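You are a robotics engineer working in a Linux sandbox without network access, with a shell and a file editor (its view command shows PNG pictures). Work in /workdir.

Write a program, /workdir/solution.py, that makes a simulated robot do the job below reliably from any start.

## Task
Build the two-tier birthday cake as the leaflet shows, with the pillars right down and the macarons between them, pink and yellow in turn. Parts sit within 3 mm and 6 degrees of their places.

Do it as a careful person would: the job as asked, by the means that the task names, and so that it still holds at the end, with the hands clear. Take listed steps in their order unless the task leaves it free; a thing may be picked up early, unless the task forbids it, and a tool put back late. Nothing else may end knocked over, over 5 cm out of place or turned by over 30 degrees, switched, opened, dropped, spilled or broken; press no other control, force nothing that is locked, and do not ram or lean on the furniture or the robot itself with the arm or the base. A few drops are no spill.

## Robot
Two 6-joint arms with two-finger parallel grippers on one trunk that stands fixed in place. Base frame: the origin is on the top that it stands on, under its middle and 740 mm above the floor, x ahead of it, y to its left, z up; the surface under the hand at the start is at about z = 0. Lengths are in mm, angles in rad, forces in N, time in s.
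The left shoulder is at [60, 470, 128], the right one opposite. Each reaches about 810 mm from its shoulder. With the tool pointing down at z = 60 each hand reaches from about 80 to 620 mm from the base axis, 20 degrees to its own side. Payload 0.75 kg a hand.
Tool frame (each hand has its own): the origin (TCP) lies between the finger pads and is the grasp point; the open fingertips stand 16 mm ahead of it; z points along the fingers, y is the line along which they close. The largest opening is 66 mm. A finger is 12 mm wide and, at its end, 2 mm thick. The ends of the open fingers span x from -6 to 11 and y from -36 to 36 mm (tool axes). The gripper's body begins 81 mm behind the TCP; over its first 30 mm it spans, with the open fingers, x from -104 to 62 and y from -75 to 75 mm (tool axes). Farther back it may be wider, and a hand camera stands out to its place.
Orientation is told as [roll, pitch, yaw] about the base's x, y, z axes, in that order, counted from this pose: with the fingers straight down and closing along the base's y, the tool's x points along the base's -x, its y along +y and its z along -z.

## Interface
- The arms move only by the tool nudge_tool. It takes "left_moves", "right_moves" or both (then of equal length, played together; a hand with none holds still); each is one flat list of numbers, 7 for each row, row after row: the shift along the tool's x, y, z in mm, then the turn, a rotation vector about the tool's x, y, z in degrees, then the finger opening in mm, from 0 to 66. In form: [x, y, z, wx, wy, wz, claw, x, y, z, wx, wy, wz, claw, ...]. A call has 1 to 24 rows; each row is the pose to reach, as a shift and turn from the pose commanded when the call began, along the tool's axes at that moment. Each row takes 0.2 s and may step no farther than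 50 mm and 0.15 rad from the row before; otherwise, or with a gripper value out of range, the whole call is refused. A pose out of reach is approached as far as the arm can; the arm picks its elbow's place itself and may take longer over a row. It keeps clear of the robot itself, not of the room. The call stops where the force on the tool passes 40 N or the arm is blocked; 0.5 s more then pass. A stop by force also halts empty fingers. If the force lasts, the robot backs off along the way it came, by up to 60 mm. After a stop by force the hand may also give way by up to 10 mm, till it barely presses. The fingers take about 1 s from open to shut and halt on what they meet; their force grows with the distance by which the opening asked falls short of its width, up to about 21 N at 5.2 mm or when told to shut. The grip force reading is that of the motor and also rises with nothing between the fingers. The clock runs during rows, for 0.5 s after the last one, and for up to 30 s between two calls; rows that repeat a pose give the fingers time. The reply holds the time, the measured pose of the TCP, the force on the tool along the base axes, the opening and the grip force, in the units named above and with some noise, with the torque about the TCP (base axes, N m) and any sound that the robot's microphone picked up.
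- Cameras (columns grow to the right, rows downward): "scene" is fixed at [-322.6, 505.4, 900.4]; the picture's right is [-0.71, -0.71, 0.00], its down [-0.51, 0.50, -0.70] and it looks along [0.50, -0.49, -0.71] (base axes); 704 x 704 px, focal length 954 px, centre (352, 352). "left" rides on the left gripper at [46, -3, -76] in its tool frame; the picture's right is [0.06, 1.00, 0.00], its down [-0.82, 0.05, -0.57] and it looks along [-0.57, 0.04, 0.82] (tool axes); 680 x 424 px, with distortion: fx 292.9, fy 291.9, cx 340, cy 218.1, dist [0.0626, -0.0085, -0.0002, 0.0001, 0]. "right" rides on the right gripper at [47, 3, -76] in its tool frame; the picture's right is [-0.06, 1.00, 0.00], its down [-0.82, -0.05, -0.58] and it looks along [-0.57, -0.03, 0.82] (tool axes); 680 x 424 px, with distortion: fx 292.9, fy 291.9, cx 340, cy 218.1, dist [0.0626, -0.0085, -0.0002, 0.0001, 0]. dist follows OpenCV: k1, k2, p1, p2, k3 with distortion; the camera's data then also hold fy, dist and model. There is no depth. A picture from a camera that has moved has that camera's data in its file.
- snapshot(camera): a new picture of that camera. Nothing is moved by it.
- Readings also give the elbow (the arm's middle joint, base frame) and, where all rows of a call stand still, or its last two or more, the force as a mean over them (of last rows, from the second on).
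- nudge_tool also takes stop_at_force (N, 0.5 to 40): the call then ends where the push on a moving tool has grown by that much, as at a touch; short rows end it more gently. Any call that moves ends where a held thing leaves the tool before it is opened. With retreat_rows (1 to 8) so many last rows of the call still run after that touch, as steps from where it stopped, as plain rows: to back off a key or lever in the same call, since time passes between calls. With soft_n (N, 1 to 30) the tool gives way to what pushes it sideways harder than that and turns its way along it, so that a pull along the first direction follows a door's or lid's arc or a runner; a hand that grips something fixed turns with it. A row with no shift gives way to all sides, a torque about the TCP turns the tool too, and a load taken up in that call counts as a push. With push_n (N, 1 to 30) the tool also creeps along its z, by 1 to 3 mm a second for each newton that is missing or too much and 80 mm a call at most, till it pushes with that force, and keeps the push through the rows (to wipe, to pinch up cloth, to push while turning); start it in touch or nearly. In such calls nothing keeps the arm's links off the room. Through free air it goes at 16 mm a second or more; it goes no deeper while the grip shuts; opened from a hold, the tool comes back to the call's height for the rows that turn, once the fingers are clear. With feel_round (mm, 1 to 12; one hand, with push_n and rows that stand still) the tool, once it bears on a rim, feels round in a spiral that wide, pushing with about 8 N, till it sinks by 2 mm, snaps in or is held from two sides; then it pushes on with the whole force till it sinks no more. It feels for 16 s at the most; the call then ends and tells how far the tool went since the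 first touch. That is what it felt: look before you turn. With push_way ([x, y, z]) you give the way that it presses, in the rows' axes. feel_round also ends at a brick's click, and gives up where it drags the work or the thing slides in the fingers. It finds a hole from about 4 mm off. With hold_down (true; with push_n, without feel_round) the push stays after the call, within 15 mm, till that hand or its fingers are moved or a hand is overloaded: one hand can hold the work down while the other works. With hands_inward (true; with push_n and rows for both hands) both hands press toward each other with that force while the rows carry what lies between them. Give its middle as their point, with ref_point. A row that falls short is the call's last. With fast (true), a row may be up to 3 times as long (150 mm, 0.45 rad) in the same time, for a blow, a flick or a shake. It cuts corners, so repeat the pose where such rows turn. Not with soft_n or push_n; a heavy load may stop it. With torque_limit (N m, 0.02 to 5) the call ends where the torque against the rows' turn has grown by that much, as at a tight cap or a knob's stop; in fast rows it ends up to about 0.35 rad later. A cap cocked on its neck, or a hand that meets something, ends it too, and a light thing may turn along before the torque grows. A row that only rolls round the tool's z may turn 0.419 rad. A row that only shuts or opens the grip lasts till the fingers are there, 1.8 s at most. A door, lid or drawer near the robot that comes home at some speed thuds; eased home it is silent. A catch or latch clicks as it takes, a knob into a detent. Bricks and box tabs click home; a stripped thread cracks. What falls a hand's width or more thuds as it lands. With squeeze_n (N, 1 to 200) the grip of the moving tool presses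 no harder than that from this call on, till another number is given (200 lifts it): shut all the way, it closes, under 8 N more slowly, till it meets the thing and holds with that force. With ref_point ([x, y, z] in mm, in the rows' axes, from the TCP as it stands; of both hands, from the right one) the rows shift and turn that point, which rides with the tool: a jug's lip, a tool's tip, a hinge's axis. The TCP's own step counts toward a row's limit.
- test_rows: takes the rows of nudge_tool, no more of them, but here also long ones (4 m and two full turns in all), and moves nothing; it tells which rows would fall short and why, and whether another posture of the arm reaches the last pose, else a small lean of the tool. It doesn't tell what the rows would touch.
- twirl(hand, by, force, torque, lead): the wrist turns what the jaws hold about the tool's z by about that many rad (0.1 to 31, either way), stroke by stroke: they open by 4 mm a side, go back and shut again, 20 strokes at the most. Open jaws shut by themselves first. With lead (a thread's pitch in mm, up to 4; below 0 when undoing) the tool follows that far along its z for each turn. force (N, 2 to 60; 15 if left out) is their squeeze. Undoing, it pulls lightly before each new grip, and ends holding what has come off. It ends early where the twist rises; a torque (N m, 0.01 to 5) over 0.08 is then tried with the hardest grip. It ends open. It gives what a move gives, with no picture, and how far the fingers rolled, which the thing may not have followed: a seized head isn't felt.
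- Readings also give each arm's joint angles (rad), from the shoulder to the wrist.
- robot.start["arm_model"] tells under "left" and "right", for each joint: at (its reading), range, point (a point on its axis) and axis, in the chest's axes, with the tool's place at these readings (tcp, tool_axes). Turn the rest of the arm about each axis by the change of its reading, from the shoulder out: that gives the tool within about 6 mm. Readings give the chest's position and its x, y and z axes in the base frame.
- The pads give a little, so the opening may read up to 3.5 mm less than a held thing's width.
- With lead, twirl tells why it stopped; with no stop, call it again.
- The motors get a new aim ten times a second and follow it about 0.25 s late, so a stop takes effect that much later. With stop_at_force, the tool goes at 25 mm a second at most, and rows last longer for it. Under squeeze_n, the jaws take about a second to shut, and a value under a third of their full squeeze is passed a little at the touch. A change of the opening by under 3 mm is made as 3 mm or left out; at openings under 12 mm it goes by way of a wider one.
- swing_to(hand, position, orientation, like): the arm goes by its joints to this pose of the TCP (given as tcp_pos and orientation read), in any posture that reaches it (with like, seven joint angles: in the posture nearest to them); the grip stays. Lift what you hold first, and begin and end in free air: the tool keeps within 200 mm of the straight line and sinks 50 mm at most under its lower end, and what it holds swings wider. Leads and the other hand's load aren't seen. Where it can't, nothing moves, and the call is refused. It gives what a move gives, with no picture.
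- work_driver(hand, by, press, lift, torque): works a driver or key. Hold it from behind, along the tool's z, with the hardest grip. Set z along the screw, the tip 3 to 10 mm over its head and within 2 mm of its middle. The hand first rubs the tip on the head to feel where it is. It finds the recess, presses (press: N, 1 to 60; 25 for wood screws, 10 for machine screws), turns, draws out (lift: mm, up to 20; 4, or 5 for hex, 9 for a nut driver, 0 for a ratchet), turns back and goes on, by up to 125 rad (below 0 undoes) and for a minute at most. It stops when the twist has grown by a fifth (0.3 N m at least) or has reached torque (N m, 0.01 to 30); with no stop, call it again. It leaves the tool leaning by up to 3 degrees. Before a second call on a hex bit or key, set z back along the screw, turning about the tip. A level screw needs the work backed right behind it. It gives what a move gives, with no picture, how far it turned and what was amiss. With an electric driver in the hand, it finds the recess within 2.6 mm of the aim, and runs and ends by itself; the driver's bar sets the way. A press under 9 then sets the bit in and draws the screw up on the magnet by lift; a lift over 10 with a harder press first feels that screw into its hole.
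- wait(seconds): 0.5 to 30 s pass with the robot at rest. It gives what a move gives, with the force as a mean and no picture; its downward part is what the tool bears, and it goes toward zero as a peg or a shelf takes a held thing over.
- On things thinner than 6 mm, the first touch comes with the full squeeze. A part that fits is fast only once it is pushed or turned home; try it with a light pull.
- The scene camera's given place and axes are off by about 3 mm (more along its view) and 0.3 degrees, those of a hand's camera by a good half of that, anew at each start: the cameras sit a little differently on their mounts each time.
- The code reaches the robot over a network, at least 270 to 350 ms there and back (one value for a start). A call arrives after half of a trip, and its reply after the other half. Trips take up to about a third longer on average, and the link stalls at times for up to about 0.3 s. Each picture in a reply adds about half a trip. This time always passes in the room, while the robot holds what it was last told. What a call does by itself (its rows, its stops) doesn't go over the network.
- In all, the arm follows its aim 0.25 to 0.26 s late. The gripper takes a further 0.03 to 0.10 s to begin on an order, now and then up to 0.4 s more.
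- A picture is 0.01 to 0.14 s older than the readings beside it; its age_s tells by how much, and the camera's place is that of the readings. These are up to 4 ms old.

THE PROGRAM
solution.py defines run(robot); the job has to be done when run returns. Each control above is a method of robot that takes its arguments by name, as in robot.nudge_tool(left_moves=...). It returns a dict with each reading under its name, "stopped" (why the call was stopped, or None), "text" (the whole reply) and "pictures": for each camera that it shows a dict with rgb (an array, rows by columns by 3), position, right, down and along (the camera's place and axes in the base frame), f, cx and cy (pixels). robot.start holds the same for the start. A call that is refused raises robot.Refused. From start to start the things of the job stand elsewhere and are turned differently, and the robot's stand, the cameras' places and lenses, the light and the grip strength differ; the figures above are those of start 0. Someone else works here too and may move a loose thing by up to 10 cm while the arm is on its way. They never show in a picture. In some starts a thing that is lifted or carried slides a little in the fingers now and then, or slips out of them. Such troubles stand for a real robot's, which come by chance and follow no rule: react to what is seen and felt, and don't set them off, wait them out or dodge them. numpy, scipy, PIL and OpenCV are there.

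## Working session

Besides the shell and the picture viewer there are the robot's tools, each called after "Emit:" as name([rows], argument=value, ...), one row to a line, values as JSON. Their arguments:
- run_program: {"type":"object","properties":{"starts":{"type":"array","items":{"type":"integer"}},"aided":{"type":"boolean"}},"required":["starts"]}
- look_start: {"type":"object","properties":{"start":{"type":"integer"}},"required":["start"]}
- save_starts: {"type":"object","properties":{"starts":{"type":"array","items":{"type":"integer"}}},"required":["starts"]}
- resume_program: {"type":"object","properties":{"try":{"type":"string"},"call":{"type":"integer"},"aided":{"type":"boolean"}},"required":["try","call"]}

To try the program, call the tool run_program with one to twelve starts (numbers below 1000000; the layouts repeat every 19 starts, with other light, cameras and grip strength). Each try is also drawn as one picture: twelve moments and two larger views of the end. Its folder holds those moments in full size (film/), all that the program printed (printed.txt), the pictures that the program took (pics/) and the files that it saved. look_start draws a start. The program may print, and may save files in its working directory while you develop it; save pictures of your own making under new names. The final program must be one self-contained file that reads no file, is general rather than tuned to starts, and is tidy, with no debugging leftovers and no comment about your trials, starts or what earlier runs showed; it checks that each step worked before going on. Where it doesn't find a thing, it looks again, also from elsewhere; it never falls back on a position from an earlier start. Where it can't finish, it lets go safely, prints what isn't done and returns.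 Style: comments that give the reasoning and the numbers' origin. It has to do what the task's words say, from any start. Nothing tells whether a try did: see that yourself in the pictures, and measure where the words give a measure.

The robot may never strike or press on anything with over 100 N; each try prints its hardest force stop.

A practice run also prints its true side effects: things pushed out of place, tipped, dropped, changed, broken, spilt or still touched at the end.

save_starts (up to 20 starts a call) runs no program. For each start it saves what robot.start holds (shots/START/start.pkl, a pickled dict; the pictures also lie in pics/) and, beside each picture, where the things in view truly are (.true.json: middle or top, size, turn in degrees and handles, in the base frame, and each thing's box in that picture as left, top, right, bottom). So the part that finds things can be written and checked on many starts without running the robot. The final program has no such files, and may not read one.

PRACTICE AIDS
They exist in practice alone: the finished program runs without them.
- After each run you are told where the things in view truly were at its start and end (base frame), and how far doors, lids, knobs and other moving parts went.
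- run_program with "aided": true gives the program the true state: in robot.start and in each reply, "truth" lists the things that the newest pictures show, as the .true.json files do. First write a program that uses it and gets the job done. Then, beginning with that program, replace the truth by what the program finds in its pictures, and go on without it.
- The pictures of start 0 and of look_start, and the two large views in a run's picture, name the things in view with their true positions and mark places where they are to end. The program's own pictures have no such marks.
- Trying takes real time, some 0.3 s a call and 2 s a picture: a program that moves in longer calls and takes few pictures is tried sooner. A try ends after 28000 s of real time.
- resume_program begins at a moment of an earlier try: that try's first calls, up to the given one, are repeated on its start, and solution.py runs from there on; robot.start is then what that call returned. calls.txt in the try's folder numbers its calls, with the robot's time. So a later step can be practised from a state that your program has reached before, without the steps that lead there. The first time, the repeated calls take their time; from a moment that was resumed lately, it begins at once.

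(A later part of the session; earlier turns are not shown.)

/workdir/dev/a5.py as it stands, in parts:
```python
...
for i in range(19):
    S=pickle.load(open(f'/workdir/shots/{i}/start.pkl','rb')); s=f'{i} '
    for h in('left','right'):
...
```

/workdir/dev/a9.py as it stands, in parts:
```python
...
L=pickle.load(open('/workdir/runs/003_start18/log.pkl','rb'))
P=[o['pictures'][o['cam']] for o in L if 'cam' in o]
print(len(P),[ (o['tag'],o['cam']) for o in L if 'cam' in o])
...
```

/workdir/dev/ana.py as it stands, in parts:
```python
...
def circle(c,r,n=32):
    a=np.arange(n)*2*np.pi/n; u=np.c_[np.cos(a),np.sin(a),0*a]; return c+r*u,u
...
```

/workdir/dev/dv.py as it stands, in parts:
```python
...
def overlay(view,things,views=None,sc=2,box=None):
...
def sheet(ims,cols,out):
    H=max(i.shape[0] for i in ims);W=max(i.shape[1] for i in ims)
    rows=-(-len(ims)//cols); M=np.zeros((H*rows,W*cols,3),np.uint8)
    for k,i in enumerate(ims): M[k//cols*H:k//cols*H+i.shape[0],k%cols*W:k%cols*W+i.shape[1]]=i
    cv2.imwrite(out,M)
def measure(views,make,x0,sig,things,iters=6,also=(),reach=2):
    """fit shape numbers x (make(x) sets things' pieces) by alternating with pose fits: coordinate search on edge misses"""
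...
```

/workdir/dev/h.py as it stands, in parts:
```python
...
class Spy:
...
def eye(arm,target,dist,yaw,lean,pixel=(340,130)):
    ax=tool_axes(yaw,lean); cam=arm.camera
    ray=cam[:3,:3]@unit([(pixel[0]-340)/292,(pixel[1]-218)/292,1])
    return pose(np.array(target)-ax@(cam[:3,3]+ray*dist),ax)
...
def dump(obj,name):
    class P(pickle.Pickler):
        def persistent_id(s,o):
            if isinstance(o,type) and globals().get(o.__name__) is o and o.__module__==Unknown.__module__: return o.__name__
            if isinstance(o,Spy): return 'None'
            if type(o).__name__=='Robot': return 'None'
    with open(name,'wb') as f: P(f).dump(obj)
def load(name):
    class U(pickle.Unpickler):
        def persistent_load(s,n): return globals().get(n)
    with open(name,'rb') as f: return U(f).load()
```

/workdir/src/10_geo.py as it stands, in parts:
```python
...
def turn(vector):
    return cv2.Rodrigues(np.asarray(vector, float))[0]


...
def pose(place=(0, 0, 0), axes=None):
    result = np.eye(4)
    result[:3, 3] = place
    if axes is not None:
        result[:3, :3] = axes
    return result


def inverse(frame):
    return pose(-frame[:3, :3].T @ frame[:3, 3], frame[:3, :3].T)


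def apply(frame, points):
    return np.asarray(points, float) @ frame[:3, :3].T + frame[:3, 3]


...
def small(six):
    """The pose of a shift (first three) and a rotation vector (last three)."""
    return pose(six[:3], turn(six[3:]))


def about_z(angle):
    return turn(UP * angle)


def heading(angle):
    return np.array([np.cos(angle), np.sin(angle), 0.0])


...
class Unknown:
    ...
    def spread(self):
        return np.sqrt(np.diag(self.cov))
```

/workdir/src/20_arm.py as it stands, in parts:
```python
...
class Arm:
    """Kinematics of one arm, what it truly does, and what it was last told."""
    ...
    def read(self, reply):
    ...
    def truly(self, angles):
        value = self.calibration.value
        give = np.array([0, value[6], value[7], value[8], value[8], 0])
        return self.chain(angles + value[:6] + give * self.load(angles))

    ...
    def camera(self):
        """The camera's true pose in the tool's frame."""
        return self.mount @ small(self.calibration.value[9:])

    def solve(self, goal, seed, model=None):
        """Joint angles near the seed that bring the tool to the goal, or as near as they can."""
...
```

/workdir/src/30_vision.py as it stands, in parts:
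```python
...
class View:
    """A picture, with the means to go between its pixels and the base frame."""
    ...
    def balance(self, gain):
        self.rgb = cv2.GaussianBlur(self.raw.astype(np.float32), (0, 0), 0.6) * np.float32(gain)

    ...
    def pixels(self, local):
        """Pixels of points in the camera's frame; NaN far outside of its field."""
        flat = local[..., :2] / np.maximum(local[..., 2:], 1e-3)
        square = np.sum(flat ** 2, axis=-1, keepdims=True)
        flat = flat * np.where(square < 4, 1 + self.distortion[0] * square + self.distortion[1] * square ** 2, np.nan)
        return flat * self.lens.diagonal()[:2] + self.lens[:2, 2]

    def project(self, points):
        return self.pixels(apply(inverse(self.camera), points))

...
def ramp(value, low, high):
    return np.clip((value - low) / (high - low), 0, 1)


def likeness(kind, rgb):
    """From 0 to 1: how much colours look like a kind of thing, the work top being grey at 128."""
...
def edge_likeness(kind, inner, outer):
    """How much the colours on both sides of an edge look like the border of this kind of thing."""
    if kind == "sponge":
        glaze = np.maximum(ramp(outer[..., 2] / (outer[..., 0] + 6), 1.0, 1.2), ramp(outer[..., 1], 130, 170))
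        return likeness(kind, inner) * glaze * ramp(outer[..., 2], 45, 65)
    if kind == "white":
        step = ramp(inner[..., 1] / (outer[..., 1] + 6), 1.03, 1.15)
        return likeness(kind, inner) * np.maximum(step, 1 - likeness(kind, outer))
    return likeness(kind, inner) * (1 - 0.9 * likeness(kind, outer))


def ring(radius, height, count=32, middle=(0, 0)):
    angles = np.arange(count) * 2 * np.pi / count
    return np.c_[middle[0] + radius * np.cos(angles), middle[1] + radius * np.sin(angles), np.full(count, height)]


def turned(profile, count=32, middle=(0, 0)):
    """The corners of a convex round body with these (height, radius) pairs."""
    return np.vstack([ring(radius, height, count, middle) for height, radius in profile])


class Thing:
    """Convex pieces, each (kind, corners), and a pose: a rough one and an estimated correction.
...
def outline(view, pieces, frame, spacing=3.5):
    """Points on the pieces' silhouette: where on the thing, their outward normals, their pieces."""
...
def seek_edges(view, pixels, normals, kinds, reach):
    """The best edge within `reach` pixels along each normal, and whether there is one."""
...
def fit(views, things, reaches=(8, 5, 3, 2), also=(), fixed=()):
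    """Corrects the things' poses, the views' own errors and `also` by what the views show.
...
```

```bash
cd /workdir && cat > dev/a11.py <<'EOF'
from dv import *
arms,V,T=load('/workdir/runs/008_start3/log.pkl')
print({k:len(v) for k,v in V.items()})
G={'left':128/np.array([125,115,93.]),'right':128/np.array([130,123,105.])}
for k,vs in V.items():
    for v in vs:
        v=v[0] if isinstance(v,tuple) else v
        v.balance(G[v.arm.side])
def bigp(x): return [('blue',turned([(x[3],x[0]),(70-x[1],x[0]),(70-x[1]*.29,x[0]-x[1]*.29),(70,x[0]-x[1])],72))]+[('sponge',ring(x[4],70,24,x[2]*heading(np.pi/4+k*np.pi/2))) for k in range(4)]
x0=[95.5,6,56.57,11,7.5]
big=Thing(bigp(x0),pose([328,19,0],about_z(np.radians(-87))),[.5,.5,0,0,0,.005]); big.sp=np.array([.5,.5,1e-3,1e-6,1e-6,.005])
ta=fit(V['big'],[big],(24,12,8,5,3,2),also=[a.calibration for a in arms])
for a in arms: print(np.degrees(a.calibration.value[:6]),a.calibration.value[6:9]*1e3,a.calibration.value[9:12],np.degrees(a.calibration.value[12:]),'\n',np.degrees(a.calibration.spread[:6]),a.calibration.spread[6:9]*1e3,a.calibration.spread[9:12])
a2,_=pickle.load(open('/workdir/v/s3.pkl','rb'))
for a in a2: print(np.degrees(a.calibration.value[:6]),a.calibration.value[6:9]*1e3,a.calibration.value[9:12],np.degrees(a.calibration.value[12:]))
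dump((arms,V,T),'/workdir/v/s3b.pkl')
sheet([overlay(h[0],[],sc=1,box=(140,0,540,260)) for h in V['hand']],3,'/workdir/v/a.png')
sheet([overlay(v,[],sc=.66) for v in V['own'][::2]],3,'/workdir/v/b.png')
EOF
cd dev && python3 a11.py
```

```text
{'big': 12, 'pillar': 4, 'candle': 4, 'star': 5, 'mac': 4, 'own': 16, 'hand': 11}
[ 0.06 -0.33 -0.37 -0.47  0.84  2.54] [ 0.17 -0.44 13.31] [-1.02 -0.99 -2.14] [-0.07 -0.26 -0.17] 
 [0.1  0.24 0.4  0.1  0.15 0.29] [0.35 1.71 7.16] [0.56 0.61 0.81]
[ 0.35 -0.54 -0.14 -0.19 -0.17 -1.98] [ 0.81 -0.15  1.73] [-0.36  1.23 -1.31] [-0.18 -0.05 -0.03] 
 [0.11 0.28 0.43 0.13 0.18 0.3 ] [0.35 1.74 8.32] [0.77 0.75 0.95]
[ 0.03 -0.19 -0.45 -0.51  0.84  2.52] [-0.15 -0.22  9.13] [-0.17 -1.37 -2.  ] [-0.12 -0.39 -0.28]
[ 0.24 -0.3  -0.25 -0.1   0.06 -2.06] [ 0.27 -0.75  7.98] [-0.86  0.23 -0.24] [-0.45  0.05  0.04]
```

View /workdir/v/a.png

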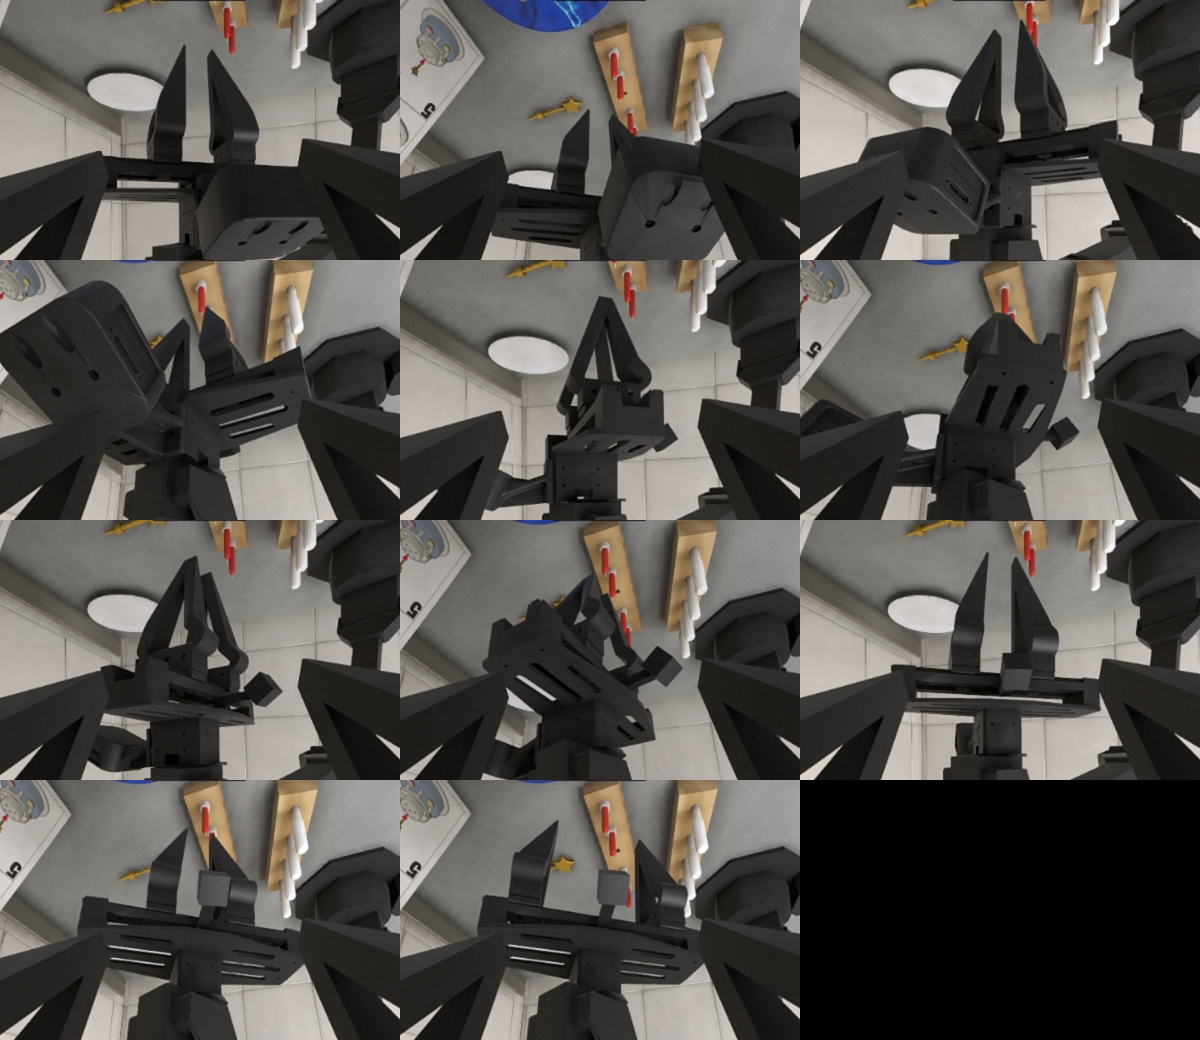

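View /workdir/v/b.png

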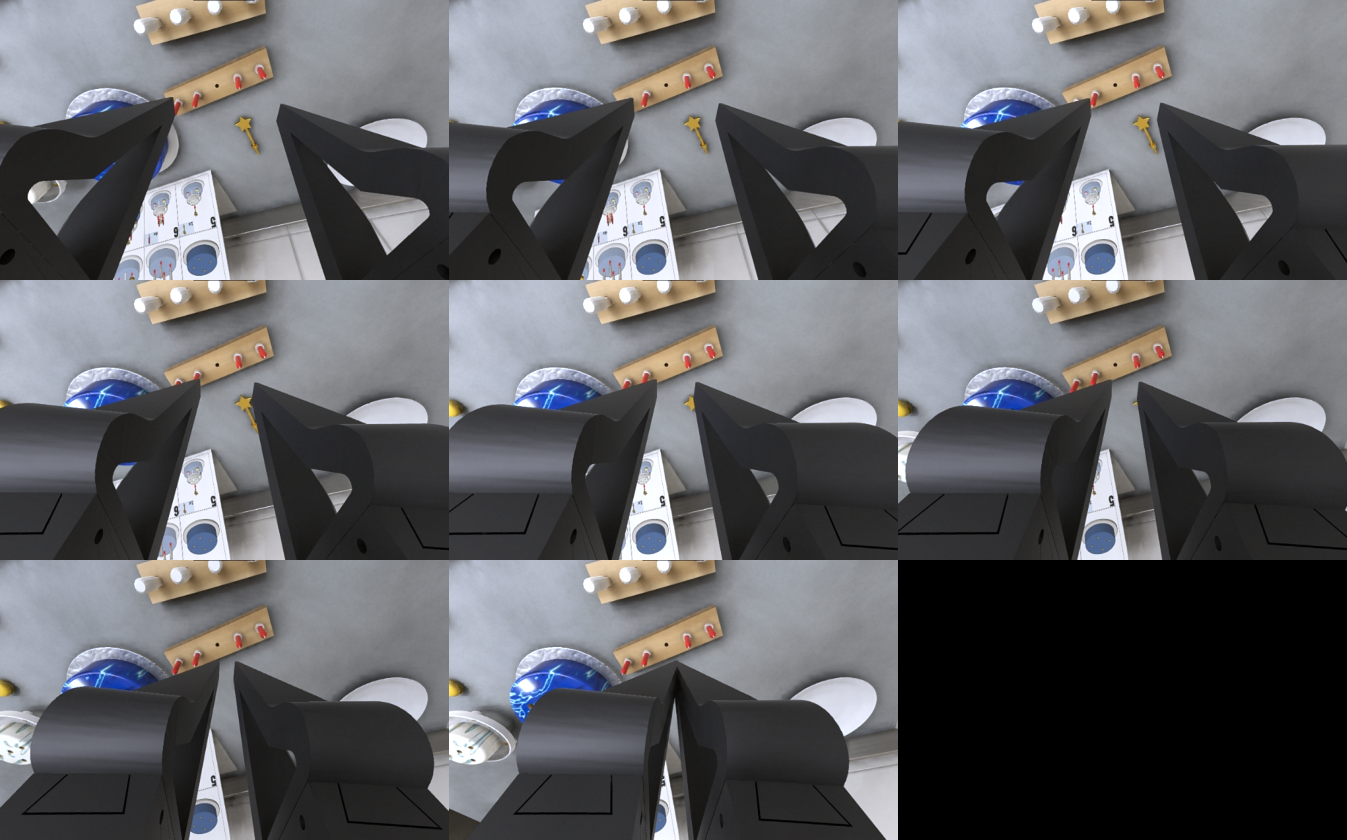

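```bash
cd /workdir && cat > dev/a12.py <<'EOF'
from dv import *
arms,V,T=load('/workdir/v/s3b.pkl'); L,Rt=arms
ims=[]
def rect(k,axis,val,rng,zr=(-130,25),s=4):
    v,q,gap=V['hand'][k]; Tl=L.truly(q)[0]
    print(k,gap,apply(inverse(Tl),v.camera[:3,3]))
    a=np.arange(*rng,1/s); z=np.arange(zr[1],zr[0],-1/s); A,Z=np.meshgrid(a,z)
    P=np.stack([A,0*A+val,Z],-1) if axis=='y' else np.stack([0*A+val,A,Z],-1)
    px=v.project(apply(Tl,P)); im=cv2.remap(v.rgb,np.nan_to_num(px).astype(np.float32),None,cv2.INTER_CUBIC)
    im=(255*np.clip(im/200,0,1)**.55).astype(np.uint8)[...,::-1].copy()
    for t in range(-200,200,10):
        for u in range(-200,30,10):
            cv2.circle(im,(int((t-rng[0])*s),int((zr[1]-u)*s)),1 if t and u else 2,(0,0,255) if t%50==0 or u%50==0 else (0,255,0),-1)
    return im
v,q,gap=V['hand'][4]; sg=np.sign(apply(inverse(L.truly(q)[0]),v.camera[:3,3])[1])
sheet([rect(4,'y',sg*12,(-80,80)),rect(8,'x',0,(-80,80)),rect(6,'y',sg*12,(-80,80)),rect(0,'x',0,(-80,80))],2,'/workdir/v/a.png')
EOF
cd dev && python3 a12.py
```

```text
4 20.0 [ -58.32 -212.07 -126.67]
8 20.0 [ 213.23  -54.3  -131.99]
6 20.0 [ 111.18 -189.32 -121.08]
0 20.0 [-210.57   66.82 -120.28]
```

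View /workdir/v/a.png

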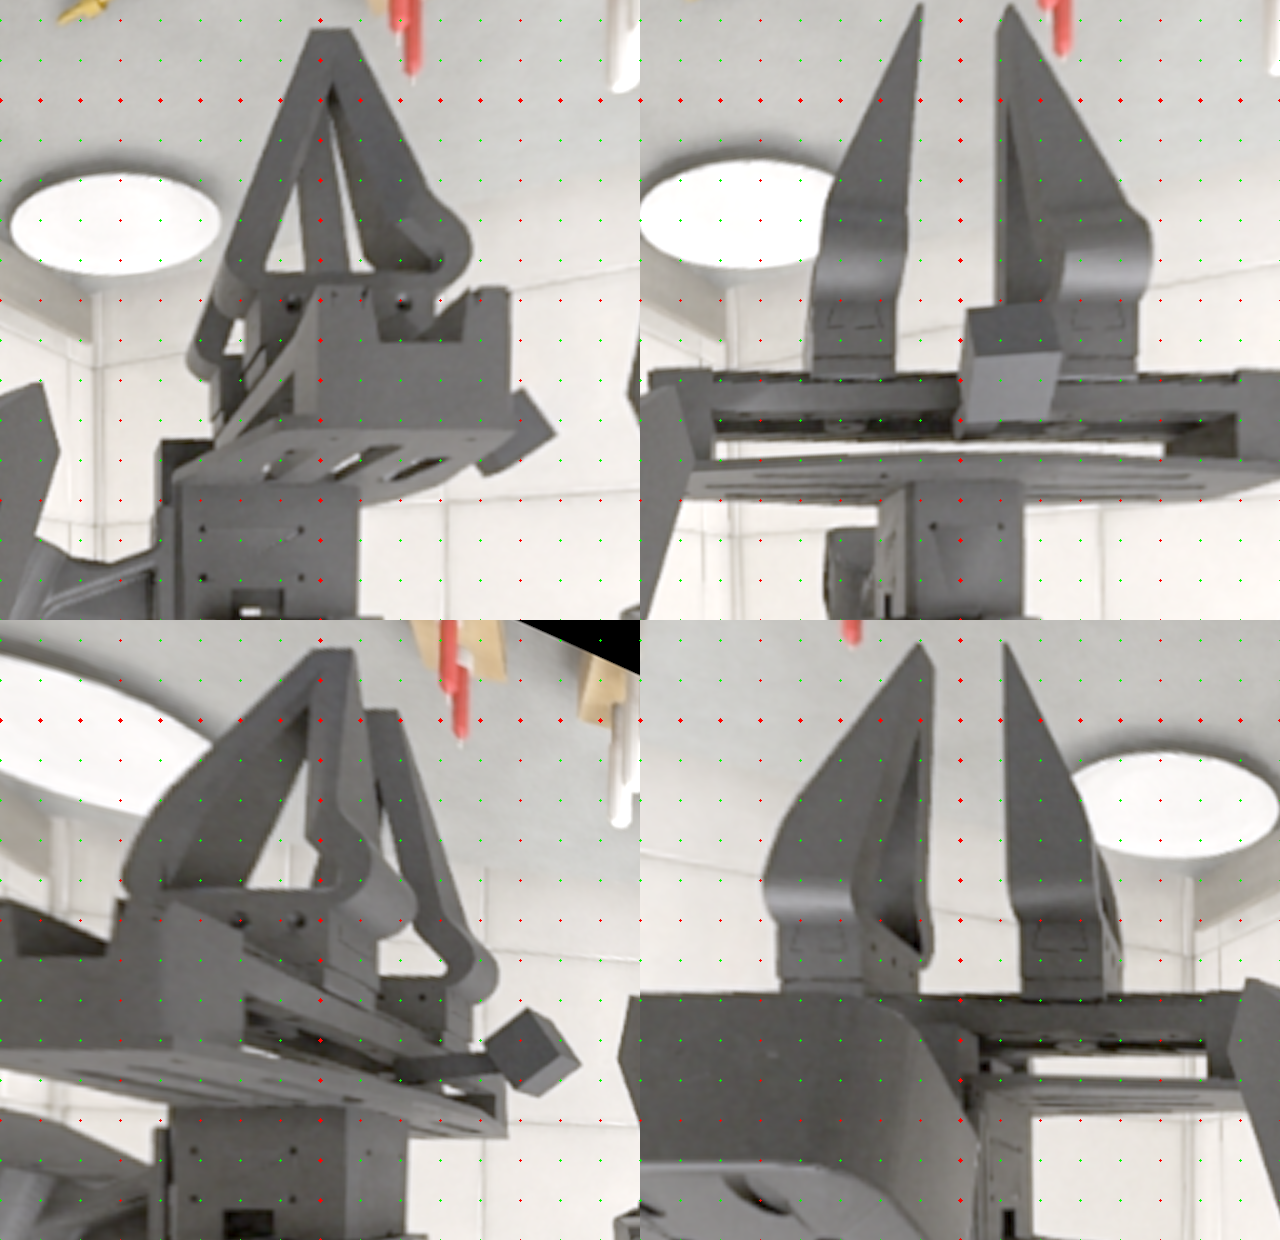

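```bash
cd /workdir && cat > dev/a13.py <<'EOF'
from dv import *
from scipy.optimize import least_squares
arms,V,T=load('/workdir/v/s3b.pkl')
items=[] # (view, mount, gap, group)
for i in range(19):
    S=pickle.load(open(f'/workdir/shots/{i}/start.pkl','rb'))
    for s in('left','right'):
        a=Arm(s,S); v=View(S['pictures'][s],1.0,a); items.append((v,a.mount,66.,2*i+(s=='right')))
for v in V['own']:
    if v.gap>5: v.balance(1.0); items.append((v,v.arm.mount,v.gap,6+(v.arm.side=='right')))
def corners(x,gap,sg):
    zt,cx,w,t,sw,st,si,i0=x; out=[]
    for d in (0,36):
        for a in(-1,1):
            for y in (i0+si*d,i0+t+st*d): out.append((cx+a*(w+sw*d),sg*(gap/2+y),zt-d))
    return np.array(out)
x0=np.array([16.5,2.5,5,1.5,.41,.42,.02,0]); sig=np.array([.5,1,1,1,.1,.1,.05,.5])
E=np.zeros((38,6)); SP=np.r_[1.2,1.2,1.5,np.radians([.18,.18,.18])]; x=x0.copy()
class Fake:
    def __init__(s,v,cam): s.v=v; s.camera=cam
    def __getattr__(s,n): return getattr(s.v,n)
for reach in (10,6,4,2,2):
    M=[]
    for v,m,gap,g in items:
        f=Fake(v,m@small(E[g]))
        for sg in(-1,1):
            C=corners(x,gap,sg); pts,nr,num=outline(f,[('black',C)],np.eye(4),2.5); k=pts[:,2]>-12; pts,nr=pts[k],nr[k]
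            px=v.pixels(apply(inverse(f.camera),pts)); e,ok=seek_edges(v,px,nr,np.array(['black']*len(px)),reach)
            W=[]
            for p in pts[ok]:
                D=C-p; d=np.linalg.norm(D,axis=1)+1e-9; U=D/d[:,None]; G=U@U.T; a,b=np.unravel_index(G.argmin(),G.shape); w=np.zeros(8); w[a]=d[b]/(d[a]+d[b]); w[b]=1-w[a]; W.append(w)
            if len(W)>3: M.append((v,m,gap,g,sg,np.array(W),nr[ok],e[ok]))
    def res(y):
        E=y[8:].reshape(38,6); out=[(y[:8]-x0)/sig,(E/SP).ravel()]
        for v,m,gap,g,sg,W,nr,e in M: out.append(np.nan_to_num(((v.pixels(apply(inverse(m@small(E[g])),W@corners(y[:8],gap,sg)))-e)*nr).sum(1))/.7)
        return np.concatenate(out)
    y=np.r_[x,E.ravel()]
    for it in range(2):
        r=res(y); J=np.zeros((len(r),len(y)))
        gid=np.r_[np.full(8,-1),np.repeat(np.arange(38),6),np.concatenate([np.full(len(m[5]),m[3]) for m in M])]
        for k in range(8): d=np.zeros(len(y)); d[k]=1e-4; J[:,k]=(res(y+d)-r)/1e-4
        for k in range(6):
            d=np.zeros(len(y)); d[8+k::6]=1e-5; col=(res(y+d)-r)/1e-5; rows=np.flatnonzero(gid>=0); J[rows,8+6*gid[rows]+k]=col[rows]
        w=1/(1+(r/max(1,reach/2))**2); w[:8+228]=1; H=J.T@(J*w[:,None]); y=y-np.linalg.solve(H,J.T@(w*r))
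    x,E=y[:8],y[8:].reshape(38,6); print(reach,np.round(x,3).tolist(),'med %.2f'%(np.median(abs(r[236:]))*.7),len(r))
print(np.sqrt(np.diag(np.linalg.inv(H)))[:8].round(3).tolist())
for s in(0,1): print('mean',E[s::2].mean(0)[:3],np.degrees(E[s::2].mean(0)[3:]),'std',E[s::2].std(0)[:3],np.degrees(E[s::2].std(0)[3:]))
print(E[6:8,:3],np.degrees(E[6:8,3:]))
ims=[]
for v,m,gap,g in (items[0],items[11],items[40],items[-3]):
    im=cv2.resize(v.raw,None,fx=3,fy=3,interpolation=cv2.INTER_CUBIC)[...,::-1].copy(); f=Fake(v,m@small(E[g]))
    for sg in(-1,1):
        pts,nr,num=outline(f,[('black',corners(x,gap,sg))],np.eye(4),2.5)
        for p in v.pixels(apply(inverse(f.camera),pts)): cv2.circle(im,tuple(int(u) for u in np.round((p+.5)*3-.5)),1,(0,255,0),-1)
    ims.append(im[390:780,450:1600])
sheet(ims[:1]+ims[2:],1,'/workdir/v/a.png')
EOF
cd dev && time python3 a13.py
```

```text
10 [18.074, 2.2, 4.986, 10.568, 0.222, 0.941, 0.06, 0.519] med 0.84 5435
6 [16.719, 3.277, 4.632, 0.46, 0.347, 0.751, 0.096, -0.09] med 0.20 3828
4 [16.943, 3.186, 4.819, 1.225, 0.338, -0.342, 0.09, 0.013] med 0.18 4585
2 [17.195, 4.529, 3.681, 1.875, 0.281, -0.371, 0.237, 0.177] med 0.19 2637
2 [17.085, 4.127, 4.196, 1.724, 0.239, -0.363, 0.358, 0.138] med 0.14 3563
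[0.325, 0.28, 0.158, 0.086, 0.002, 0.003, 0.009, 0.108]
mean [ 0.37 -0.2   0.15] [ 0.02  0.04 -0.1 ] std [0.99 0.86 1.5 ] [0.07 0.04 0.16]
mean [-0.31  0.44 -0.23] [-0.03 -0.05  0.12] std [1.   1.22 2.38] [0.07 0.07 0.15]
[[-0.87  0.19 -1.64]
 [-0.16  2.2  -0.04]] [[ 0.2  -0.02 -0.13]
 [-0.   -0.26 -0.02]]
real	0m1.958s
user	0m2.788s
sys	0m0.249s
```

View /workdir/v/a.png

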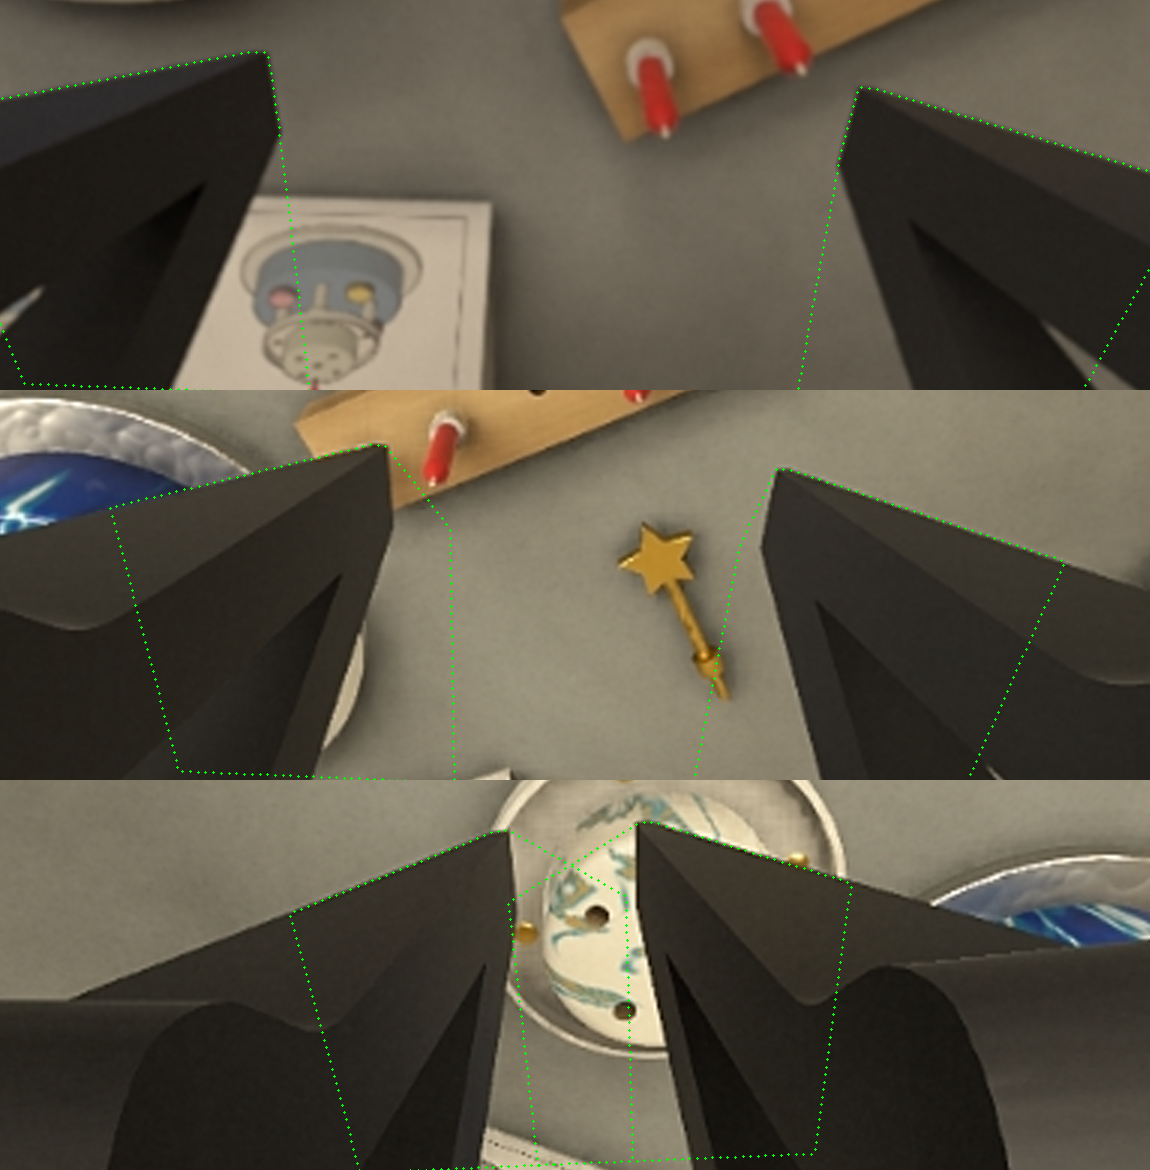

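```bash
cd /workdir && python3 - <<'EOF'
import re
s=open('src/30_vision.py').read()
s=s.replace('''    return likeness(kind, inner) * (1 - 0.9 * likeness(kind, outer))
''','''    if kind == "black":
        return likeness(kind, inner) * ramp(outer.max(axis=-1) / (inner.max(axis=-1) + 6), 1.2, 1.6)
    return likeness(kind, inner) * (1 - 0.9 * likeness(kind, outer))
''')
open('src/30_vision.py','w').write(s)
s=open('dev/a13.py').read()
s=s.replace("for reach in (10,6,4,2,2):","for reach in (8,6,5,4,3,2,2):").replace("sig=np.array([.5,1,1,1,.1,.1,.05,.5])","sig=np.array([.2,.5,.5,.5,.02,.02,.005,.3])")
s=s.replace("y=y-np.linalg.solve(H,J.T@(w*r))","y=y-np.linalg.solve(H+np.diag(np.r_[(reach**2)/sig**2,np.zeros(228)]),J.T@(w*r))").replace("G=U@U.T;","G=U@U.T+1e-7*(d[:,None]+d);")
open('dev/a13.py','w').write(s)
EOF
cd dev && python3 a13.py
```

```text
8 [16.536, 2.621, 4.543, 1.533, 0.255, 0.42, 0.04, 0.378] med 1.18 4692
6 [16.596, 2.602, 5.159, 1.636, 0.226, 0.375, 0.042, 0.404] med 0.27 7510
5 [16.675, 2.617, 5.129, 1.806, 0.235, 0.335, 0.045, 0.395] med 0.18 7532
4 [16.777, 2.654, 5.102, 1.922, 0.241, 0.306, 0.047, 0.379] med 0.17 7411
3 [16.906, 2.715, 5.076, 1.97, 0.245, 0.288, 0.048, 0.366] med 0.16 7290
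2 [17.036, 2.829, 5.058, 1.926, 0.245, 0.285, 0.046, 0.342] med 0.15 7165
2 [17.061, 2.865, 5.049, 1.904, 0.244, 0.287, 0.045, 0.319] med 0.14 7151
[0.153, 0.198, 0.016, 0.071, 0.002, 0.007, 0.001, 0.02]
mean [ 0.34  0.12 -0.39] [-0.08  0.01 -0.15] std [0.87 0.84 1.54] [0.14 0.1  0.18]
mean [-0.36  0.66 -0.87] [-0.17 -0.03  0.12] std [0.95 1.21 2.5 ] [0.14 0.07 0.13]
[[-0.66  1.03 -2.43]
 [-0.24  2.82 -0.95]] [[ 0.37 -0.2  -0.24]
 [ 0.02 -0.08  0.16]]
```

View /workdir/v/a.png

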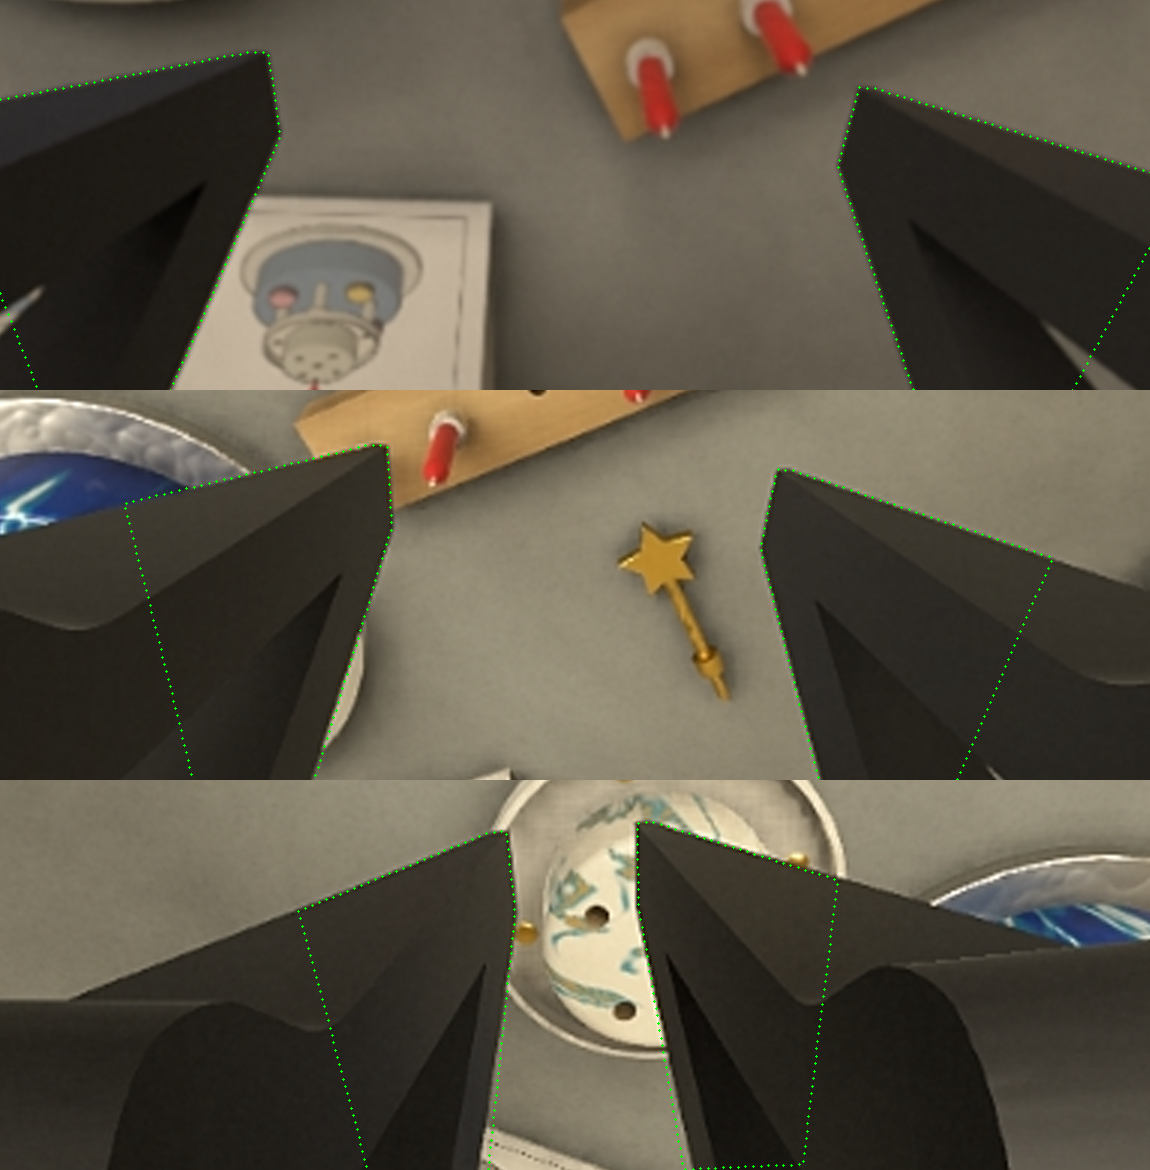

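```bash
cd /workdir && python3 - <<'EOF'
s=open('dev/a13.py').read()
s=s.replace("zt,cx,w,t,sw,st,si,i0=x;","zt,cx,w,t,sw,st,si,i0=x; sw2=.41;").replace("cx+a*(w+sw*d)","cx+a*(w+(sw if a>0 else sw2)*d)")
s=s.replace("x0=np.array([16.5,2.5,5,1.5,.41,.42,.02,0])","x0=np.array([17,2.7,5,1.9,.25,.3,.045,0.3])")
open('dev/a13.py','w').write(s)
EOF
cd dev && python3 a13.py | tail -7; sed -i 's/sw2=.41/sw2=.25/' a13.py;  python3 a13.py | tail -7
```

```text
2 [16.605, 3.701, 4.853, 1.979, 0.201, 0.43, 0.12, -0.298] med 0.13 7727
[0.152, 0.197, 0.015, 0.071, 0.002, 0.008, 0.001, 0.015]
mean [ 0.13 -0.29  0.95] [ 0.11  0.14 -0.06] std [1.02 0.91 1.59] [0.08 0.04 0.16]
mean [-0.12  0.02  0.58] [ 0.06 -0.13  0.04] std [0.99 1.27 3.02] [0.08 0.07 0.13]
[[-1.26 -0.03 -1.13]
 [ 0.22  1.87  0.43]] [[ 0.19  0.12 -0.17]
 [-0.09 -0.33  0.09]]
2 [17.146, 2.953, 5.069, 1.799, 0.226, 0.348, 0.048, 0.306] med 0.13 7311
[0.153, 0.198, 0.015, 0.072, 0.002, 0.008, 0.001, 0.02]
mean [ 0.38  0.03 -0.2 ] [-0.04  0.01 -0.11] std [0.9  0.88 1.59] [0.12 0.1  0.16]
mean [-0.27  0.22  0.03] [-0.1  -0.    0.08] std [0.91 1.51 3.27] [0.09 0.07 0.12]
[[-0.62  0.8  -2.31]
 [-0.28  2.62 -0.85]] [[ 0.33 -0.22 -0.23]
 [-0.01 -0.06  0.13]]
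```

```bash
cd /workdir && cat > dev/a14.py <<'EOF'
from dv import *
arms,V,T=load('/workdir/v/s3b.pkl'); L,Rt=arms
G={'left':128/np.array([125,115,93.]),'right':128/np.array([130,123,105.])}
for k in ('pillar','candle','star','mac'):
    for v in V[k]: print(k,np.median(v.rgb[:140].reshape(-1,3),0))
def crop(v,p,h=70,w=110,things=(),sc=3):
    c=v.project(np.array([p],float))[0]; x=int(np.clip(c[0]-w,0,680-2*w)); y=int(np.clip(c[1]-h,0,424-2*h)); return overlay(v,list(things),sc=sc,box=(x,y,x+2*w,y+2*h))
ims=[crop(V['pillar'][k],[180,290,59]) for k in(0,1)]+[crop(V['candle'][k],[291,264,45]) for k in(2,3)]+[crop(V['star'][k],[433,282,6]) for k in(1,3)]
sheet(ims,2,'/workdir/v/a.png')
EOF
cd dev && python3 a14.py
```

```text
pillar [148.56 149.89 151.13]
pillar [134.49 133.3  131.97]
pillar [153.28 154.95 154.4 ]
pillar [144.75 139.9  135.19]
candle [148.88 149.4  146.56]
candle [129.34 128.32 127.08]
candle [143.79 140.56 135.8 ]
candle [128.24 122.89 124.73]
star [157.09 160.41 166.3 ]
star [140.45 143.62 148.99]
star [149.29 151.21 156.85]
star [130.68 132.33 135.08]
star [138.36 140.83 144.38]
mac [162.82 163.14 161.99]
mac [166.35 163.73 153.77]
mac [158.05 157.48 155.3 ]
mac [155.7  154.82 154.26]
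```

View /workdir/v/a.png

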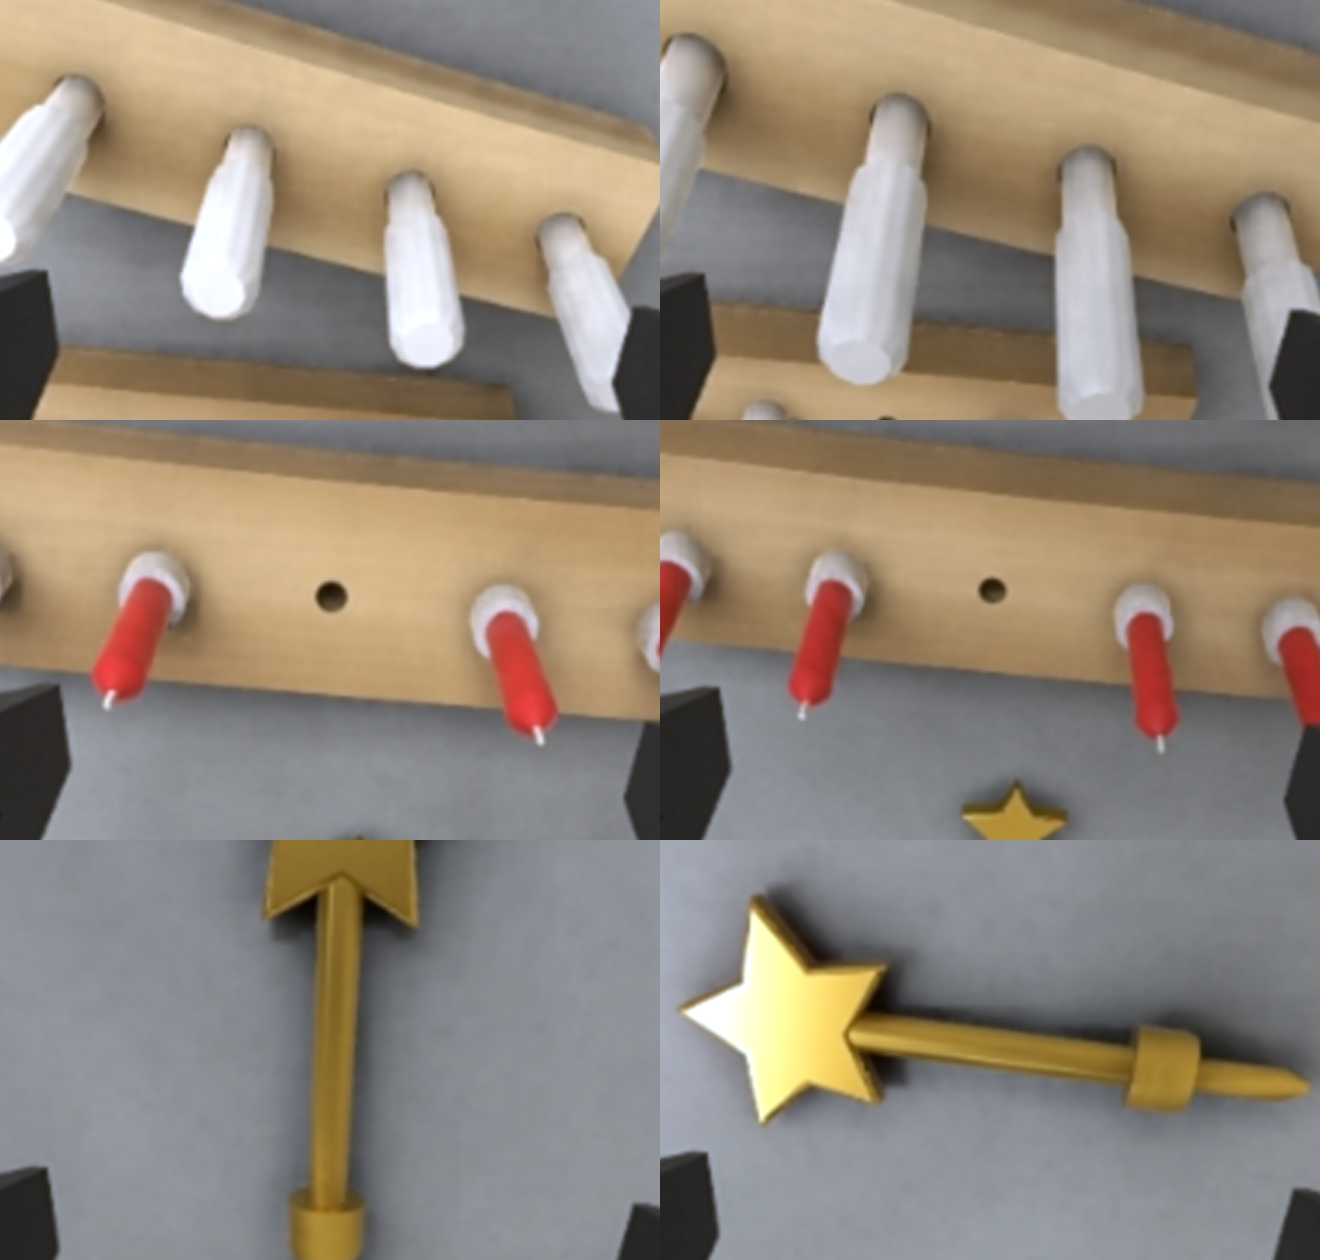

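```bash
cd /workdir && cat > dev/a15.py <<'EOF'
from dv import *
arms,V,T=load('/workdir/v/s3b.pkl'); L,Rt=arms
def crop(v,p,h=70,w=110,things=(),sc=3):
    c=v.project(np.array([p],float))[0]; x=int(np.clip(c[0]-w,0,680-2*w)); y=int(np.clip(c[1]-h,0,424-2*h)); return overlay(v,list(things),sc=sc,box=(x,y,x+2*w,y+2*h))
def th(mk,x,rough,sp):
    t=Thing(mk(x),rough,sp); t.sp=np.maximum(sp,1e-6); return t
def run(name,views,mk,x0,sig,roughs,sp,reaches=(6,4,2)):
    ts=[th(mk,x0,r,sp) for r in roughs]; fit(views,ts,reaches)
    def make(x):
        for t in ts: t.pieces=mk(x)
    print(name); measure(views,make,np.array(x0,float),np.array(sig,float),ts,3,reach=3); print([np.r_[t.place,np.degrees(t.error.value[3:])] for t in ts]); return ts
def pil(x): return [('white',turned([(x[0],x[1]),(110-x[3],x[1]),(110,x[1]-x[4])],16)),('white',turned([(32,x[2]),(x[0],x[2])],16))]
P=run('pillar',V['pillar'],pil,[48,8,6,3,2],[3,1,1,1,1],[pose([*t['centre'][:2],4]) for t in T['white cake pillar']],[1,1,.01,.015,.015,0])
def can(x): return [('red',turned([(x[0],x[1]),(x[2],x[1]),(x[3],1.2)],16)),('white',turned([(22,x[4]),(x[0],7)],16))]
C=run('candle',V['candle'],can,[32,4,73,77,7],[2,1,2,2,1],[pose([*t['centre'][:2],4]) for t in T['red candle']],[1,1,.01,.015,.015,0])
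def star(x):
    sp,rs,c1,rh,ro,ri,th_,tip=x; c=116-ro; out=[('gold',turned([(0,1),(tip,rs),(sp,rs)],12)),('gold',turned([(sp,7),(c1,7)],16)),('gold',turned([(c1,rh),(c-ri,rh)],12))]
    for k in range(5):
        a=k*2*np.pi/5; out.append(('gold',np.array([(r*np.sin(b),y,c+r*np.cos(b)) for y in(-th_,th_) for r,b in((ro,a),(ri,a+np.pi/5),(ri,a-np.pi/5),(0.1,a+np.pi))])))
    return out
R=np.array([[1,0,0],[0,0,-1],[0,1,0.]]) # z -> -y
c=np.array(T['gold star topper'][0]['centre'])
for sg in (0,np.pi):
    A=about_z(np.radians(-87)+sg)@turn([np.radians(92),0,0]); print(A[:,2])
    if A[0,2]<0: break
S=run('star',V['star'],star,[22,3,32,3.5,21,10,4,5],[2,1,2,1,1,1,1,2],[pose(c-A[:,2]*58,A)],[1,.5,1,.005,.02,.005])
def mac(x): return [('pink',turned([(0,x[0]),(x[1],x[2]),(21-x[1],x[2]),(21-x[3],x[4]),(21,x[0]-3)],24))]
m=T['pink macaron'][1]; M=run('mac',V['mac'][2:],mac,[14,4,18,1.5,16],[1,1,1,.5,1],[pose([*m['centre'][:2],0])],[1,1,0,0,0,0])
ims=[crop(V['pillar'][k],[180,290,59],things=P) for k in(1,)]+[crop(V['candle'][k],[291,264,45],things=C) for k in(3,)]+[crop(V['star'][k],[433,282,6],things=S) for k in(3,)]+[crop(V['mac'][3],M[0].place,things=M)]
a2,VS=pickle.load(open('/workdir/v/s3.pkl','rb'))
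def tier(x):
    return [('white',turned([(0,72),(x[0],72)],48)),('white',turned([(x[0],x[1]),(46-x[2],x[1]),(46,x[1]-x[2])],36))]+[('sponge',ring(x[3],46,16,x[4]*heading(k*np.pi/2)*(k<4))) for k in range(5)]+[('gold',turned([(x[5],x[6]),(x[5]+1.5,x[6]*.6)],16,x[7]*heading(np.pi/4+k*np.pi/2))) for k in range(4)]
TT=run('tier',VS,tier,[16,46,3,4,30,4,4.5,56.57],[2,1,1,1,1,1,1,1],[pose([315,-212,50],about_z(np.radians(-92)))],[1,1,.01,0,0,.01])
ims+=[crop(VS[k],TT[0].place+[0,0,25],things=TT,sc=2,h=105,w=165) for k in(1,5)]
sheet(ims,2,'/workdir/v/a.png')
EOF
cd dev && time python3 a15.py
```

```text
pillar
0 [47.02  8.14  6.13  4.87  3.75] rms 0.73 743
1 [47.95  8.17  6.2   5.51  4.53] rms 0.71 744
2 [48.62  8.18  6.25  5.73  4.8 ] rms 0.67 741
[array([191.51, 357.73,   4.  ,   0.24,  -0.63,  -0.  ]), array([184.12, 312.06,   4.  ,   0.1 ,  -0.64,  -0.  ]), array([176.08, 266.62,   4.  ,   0.01,  -0.28,  -0.  ]), array([169.16, 221.27,   4.  ,  -0.02,  -0.46,  -0.  ])]
candle
0 [32.  4. 73. 77.  7.] rms 0.80 610
1 [32.  4. 73. 77.  7.] rms 0.80 610
2 [32.  4. 73. 77.  7.] rms 0.80 610
[array([290.21, 344.52,   4.  ,   0.46,  -0.92,   0.  ]), array([290.63, 303.9 ,   4.  ,   0.17,  -0.91,   0.  ]), array([291.02, 223.07,   4.  ,  -0.16,  -0.57,   0.  ]), array([291.17, 182.7 ,   4.  ,  -0.72,  -0.13,   0.  ])]
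[-1.   -0.05 -0.03]
star
0 [21.43  2.84 32.68  3.46 20.81 10.54  3.64  4.88] rms 0.63 656
1 [22.58  2.8  33.61  3.41 20.58 10.51  3.2   6.11] rms 0.53 658
2 [22.22  2.79 33.15  3.42 20.62 10.55  3.27  4.68] rms 0.57 662
[array([491.71, 285.84,  10.64,   0.39,   0.09,   0.1 ])]
mac
0 [14.    5.08 17.35  1.54 15.79] rms 0.57 118
1 [14.    5.98 17.75  1.64 16.09] rms 0.50 116
2 [14.    5.73 17.82  2.04 16.11] rms 0.50 116
[array([ 269.78, -364.59,   -0.  ,   -0.  ,    0.  ,    0.  ])]
tier
0 [16.   46.    3.    4.   30.    4.    4.5  56.57] rms 0.68 1838
1 [16.   46.    3.    4.   30.    4.    4.5  56.57] rms 0.68 1838
2 [16.   46.    3.    4.   30.    4.    4.5  56.57] rms 0.68 1838
[array([ 316.3 , -212.06,   50.  ,    0.  ,    0.  ,    0.16])]
real	0m3.763s
user	0m5.763s
sys	0m0.197s
```

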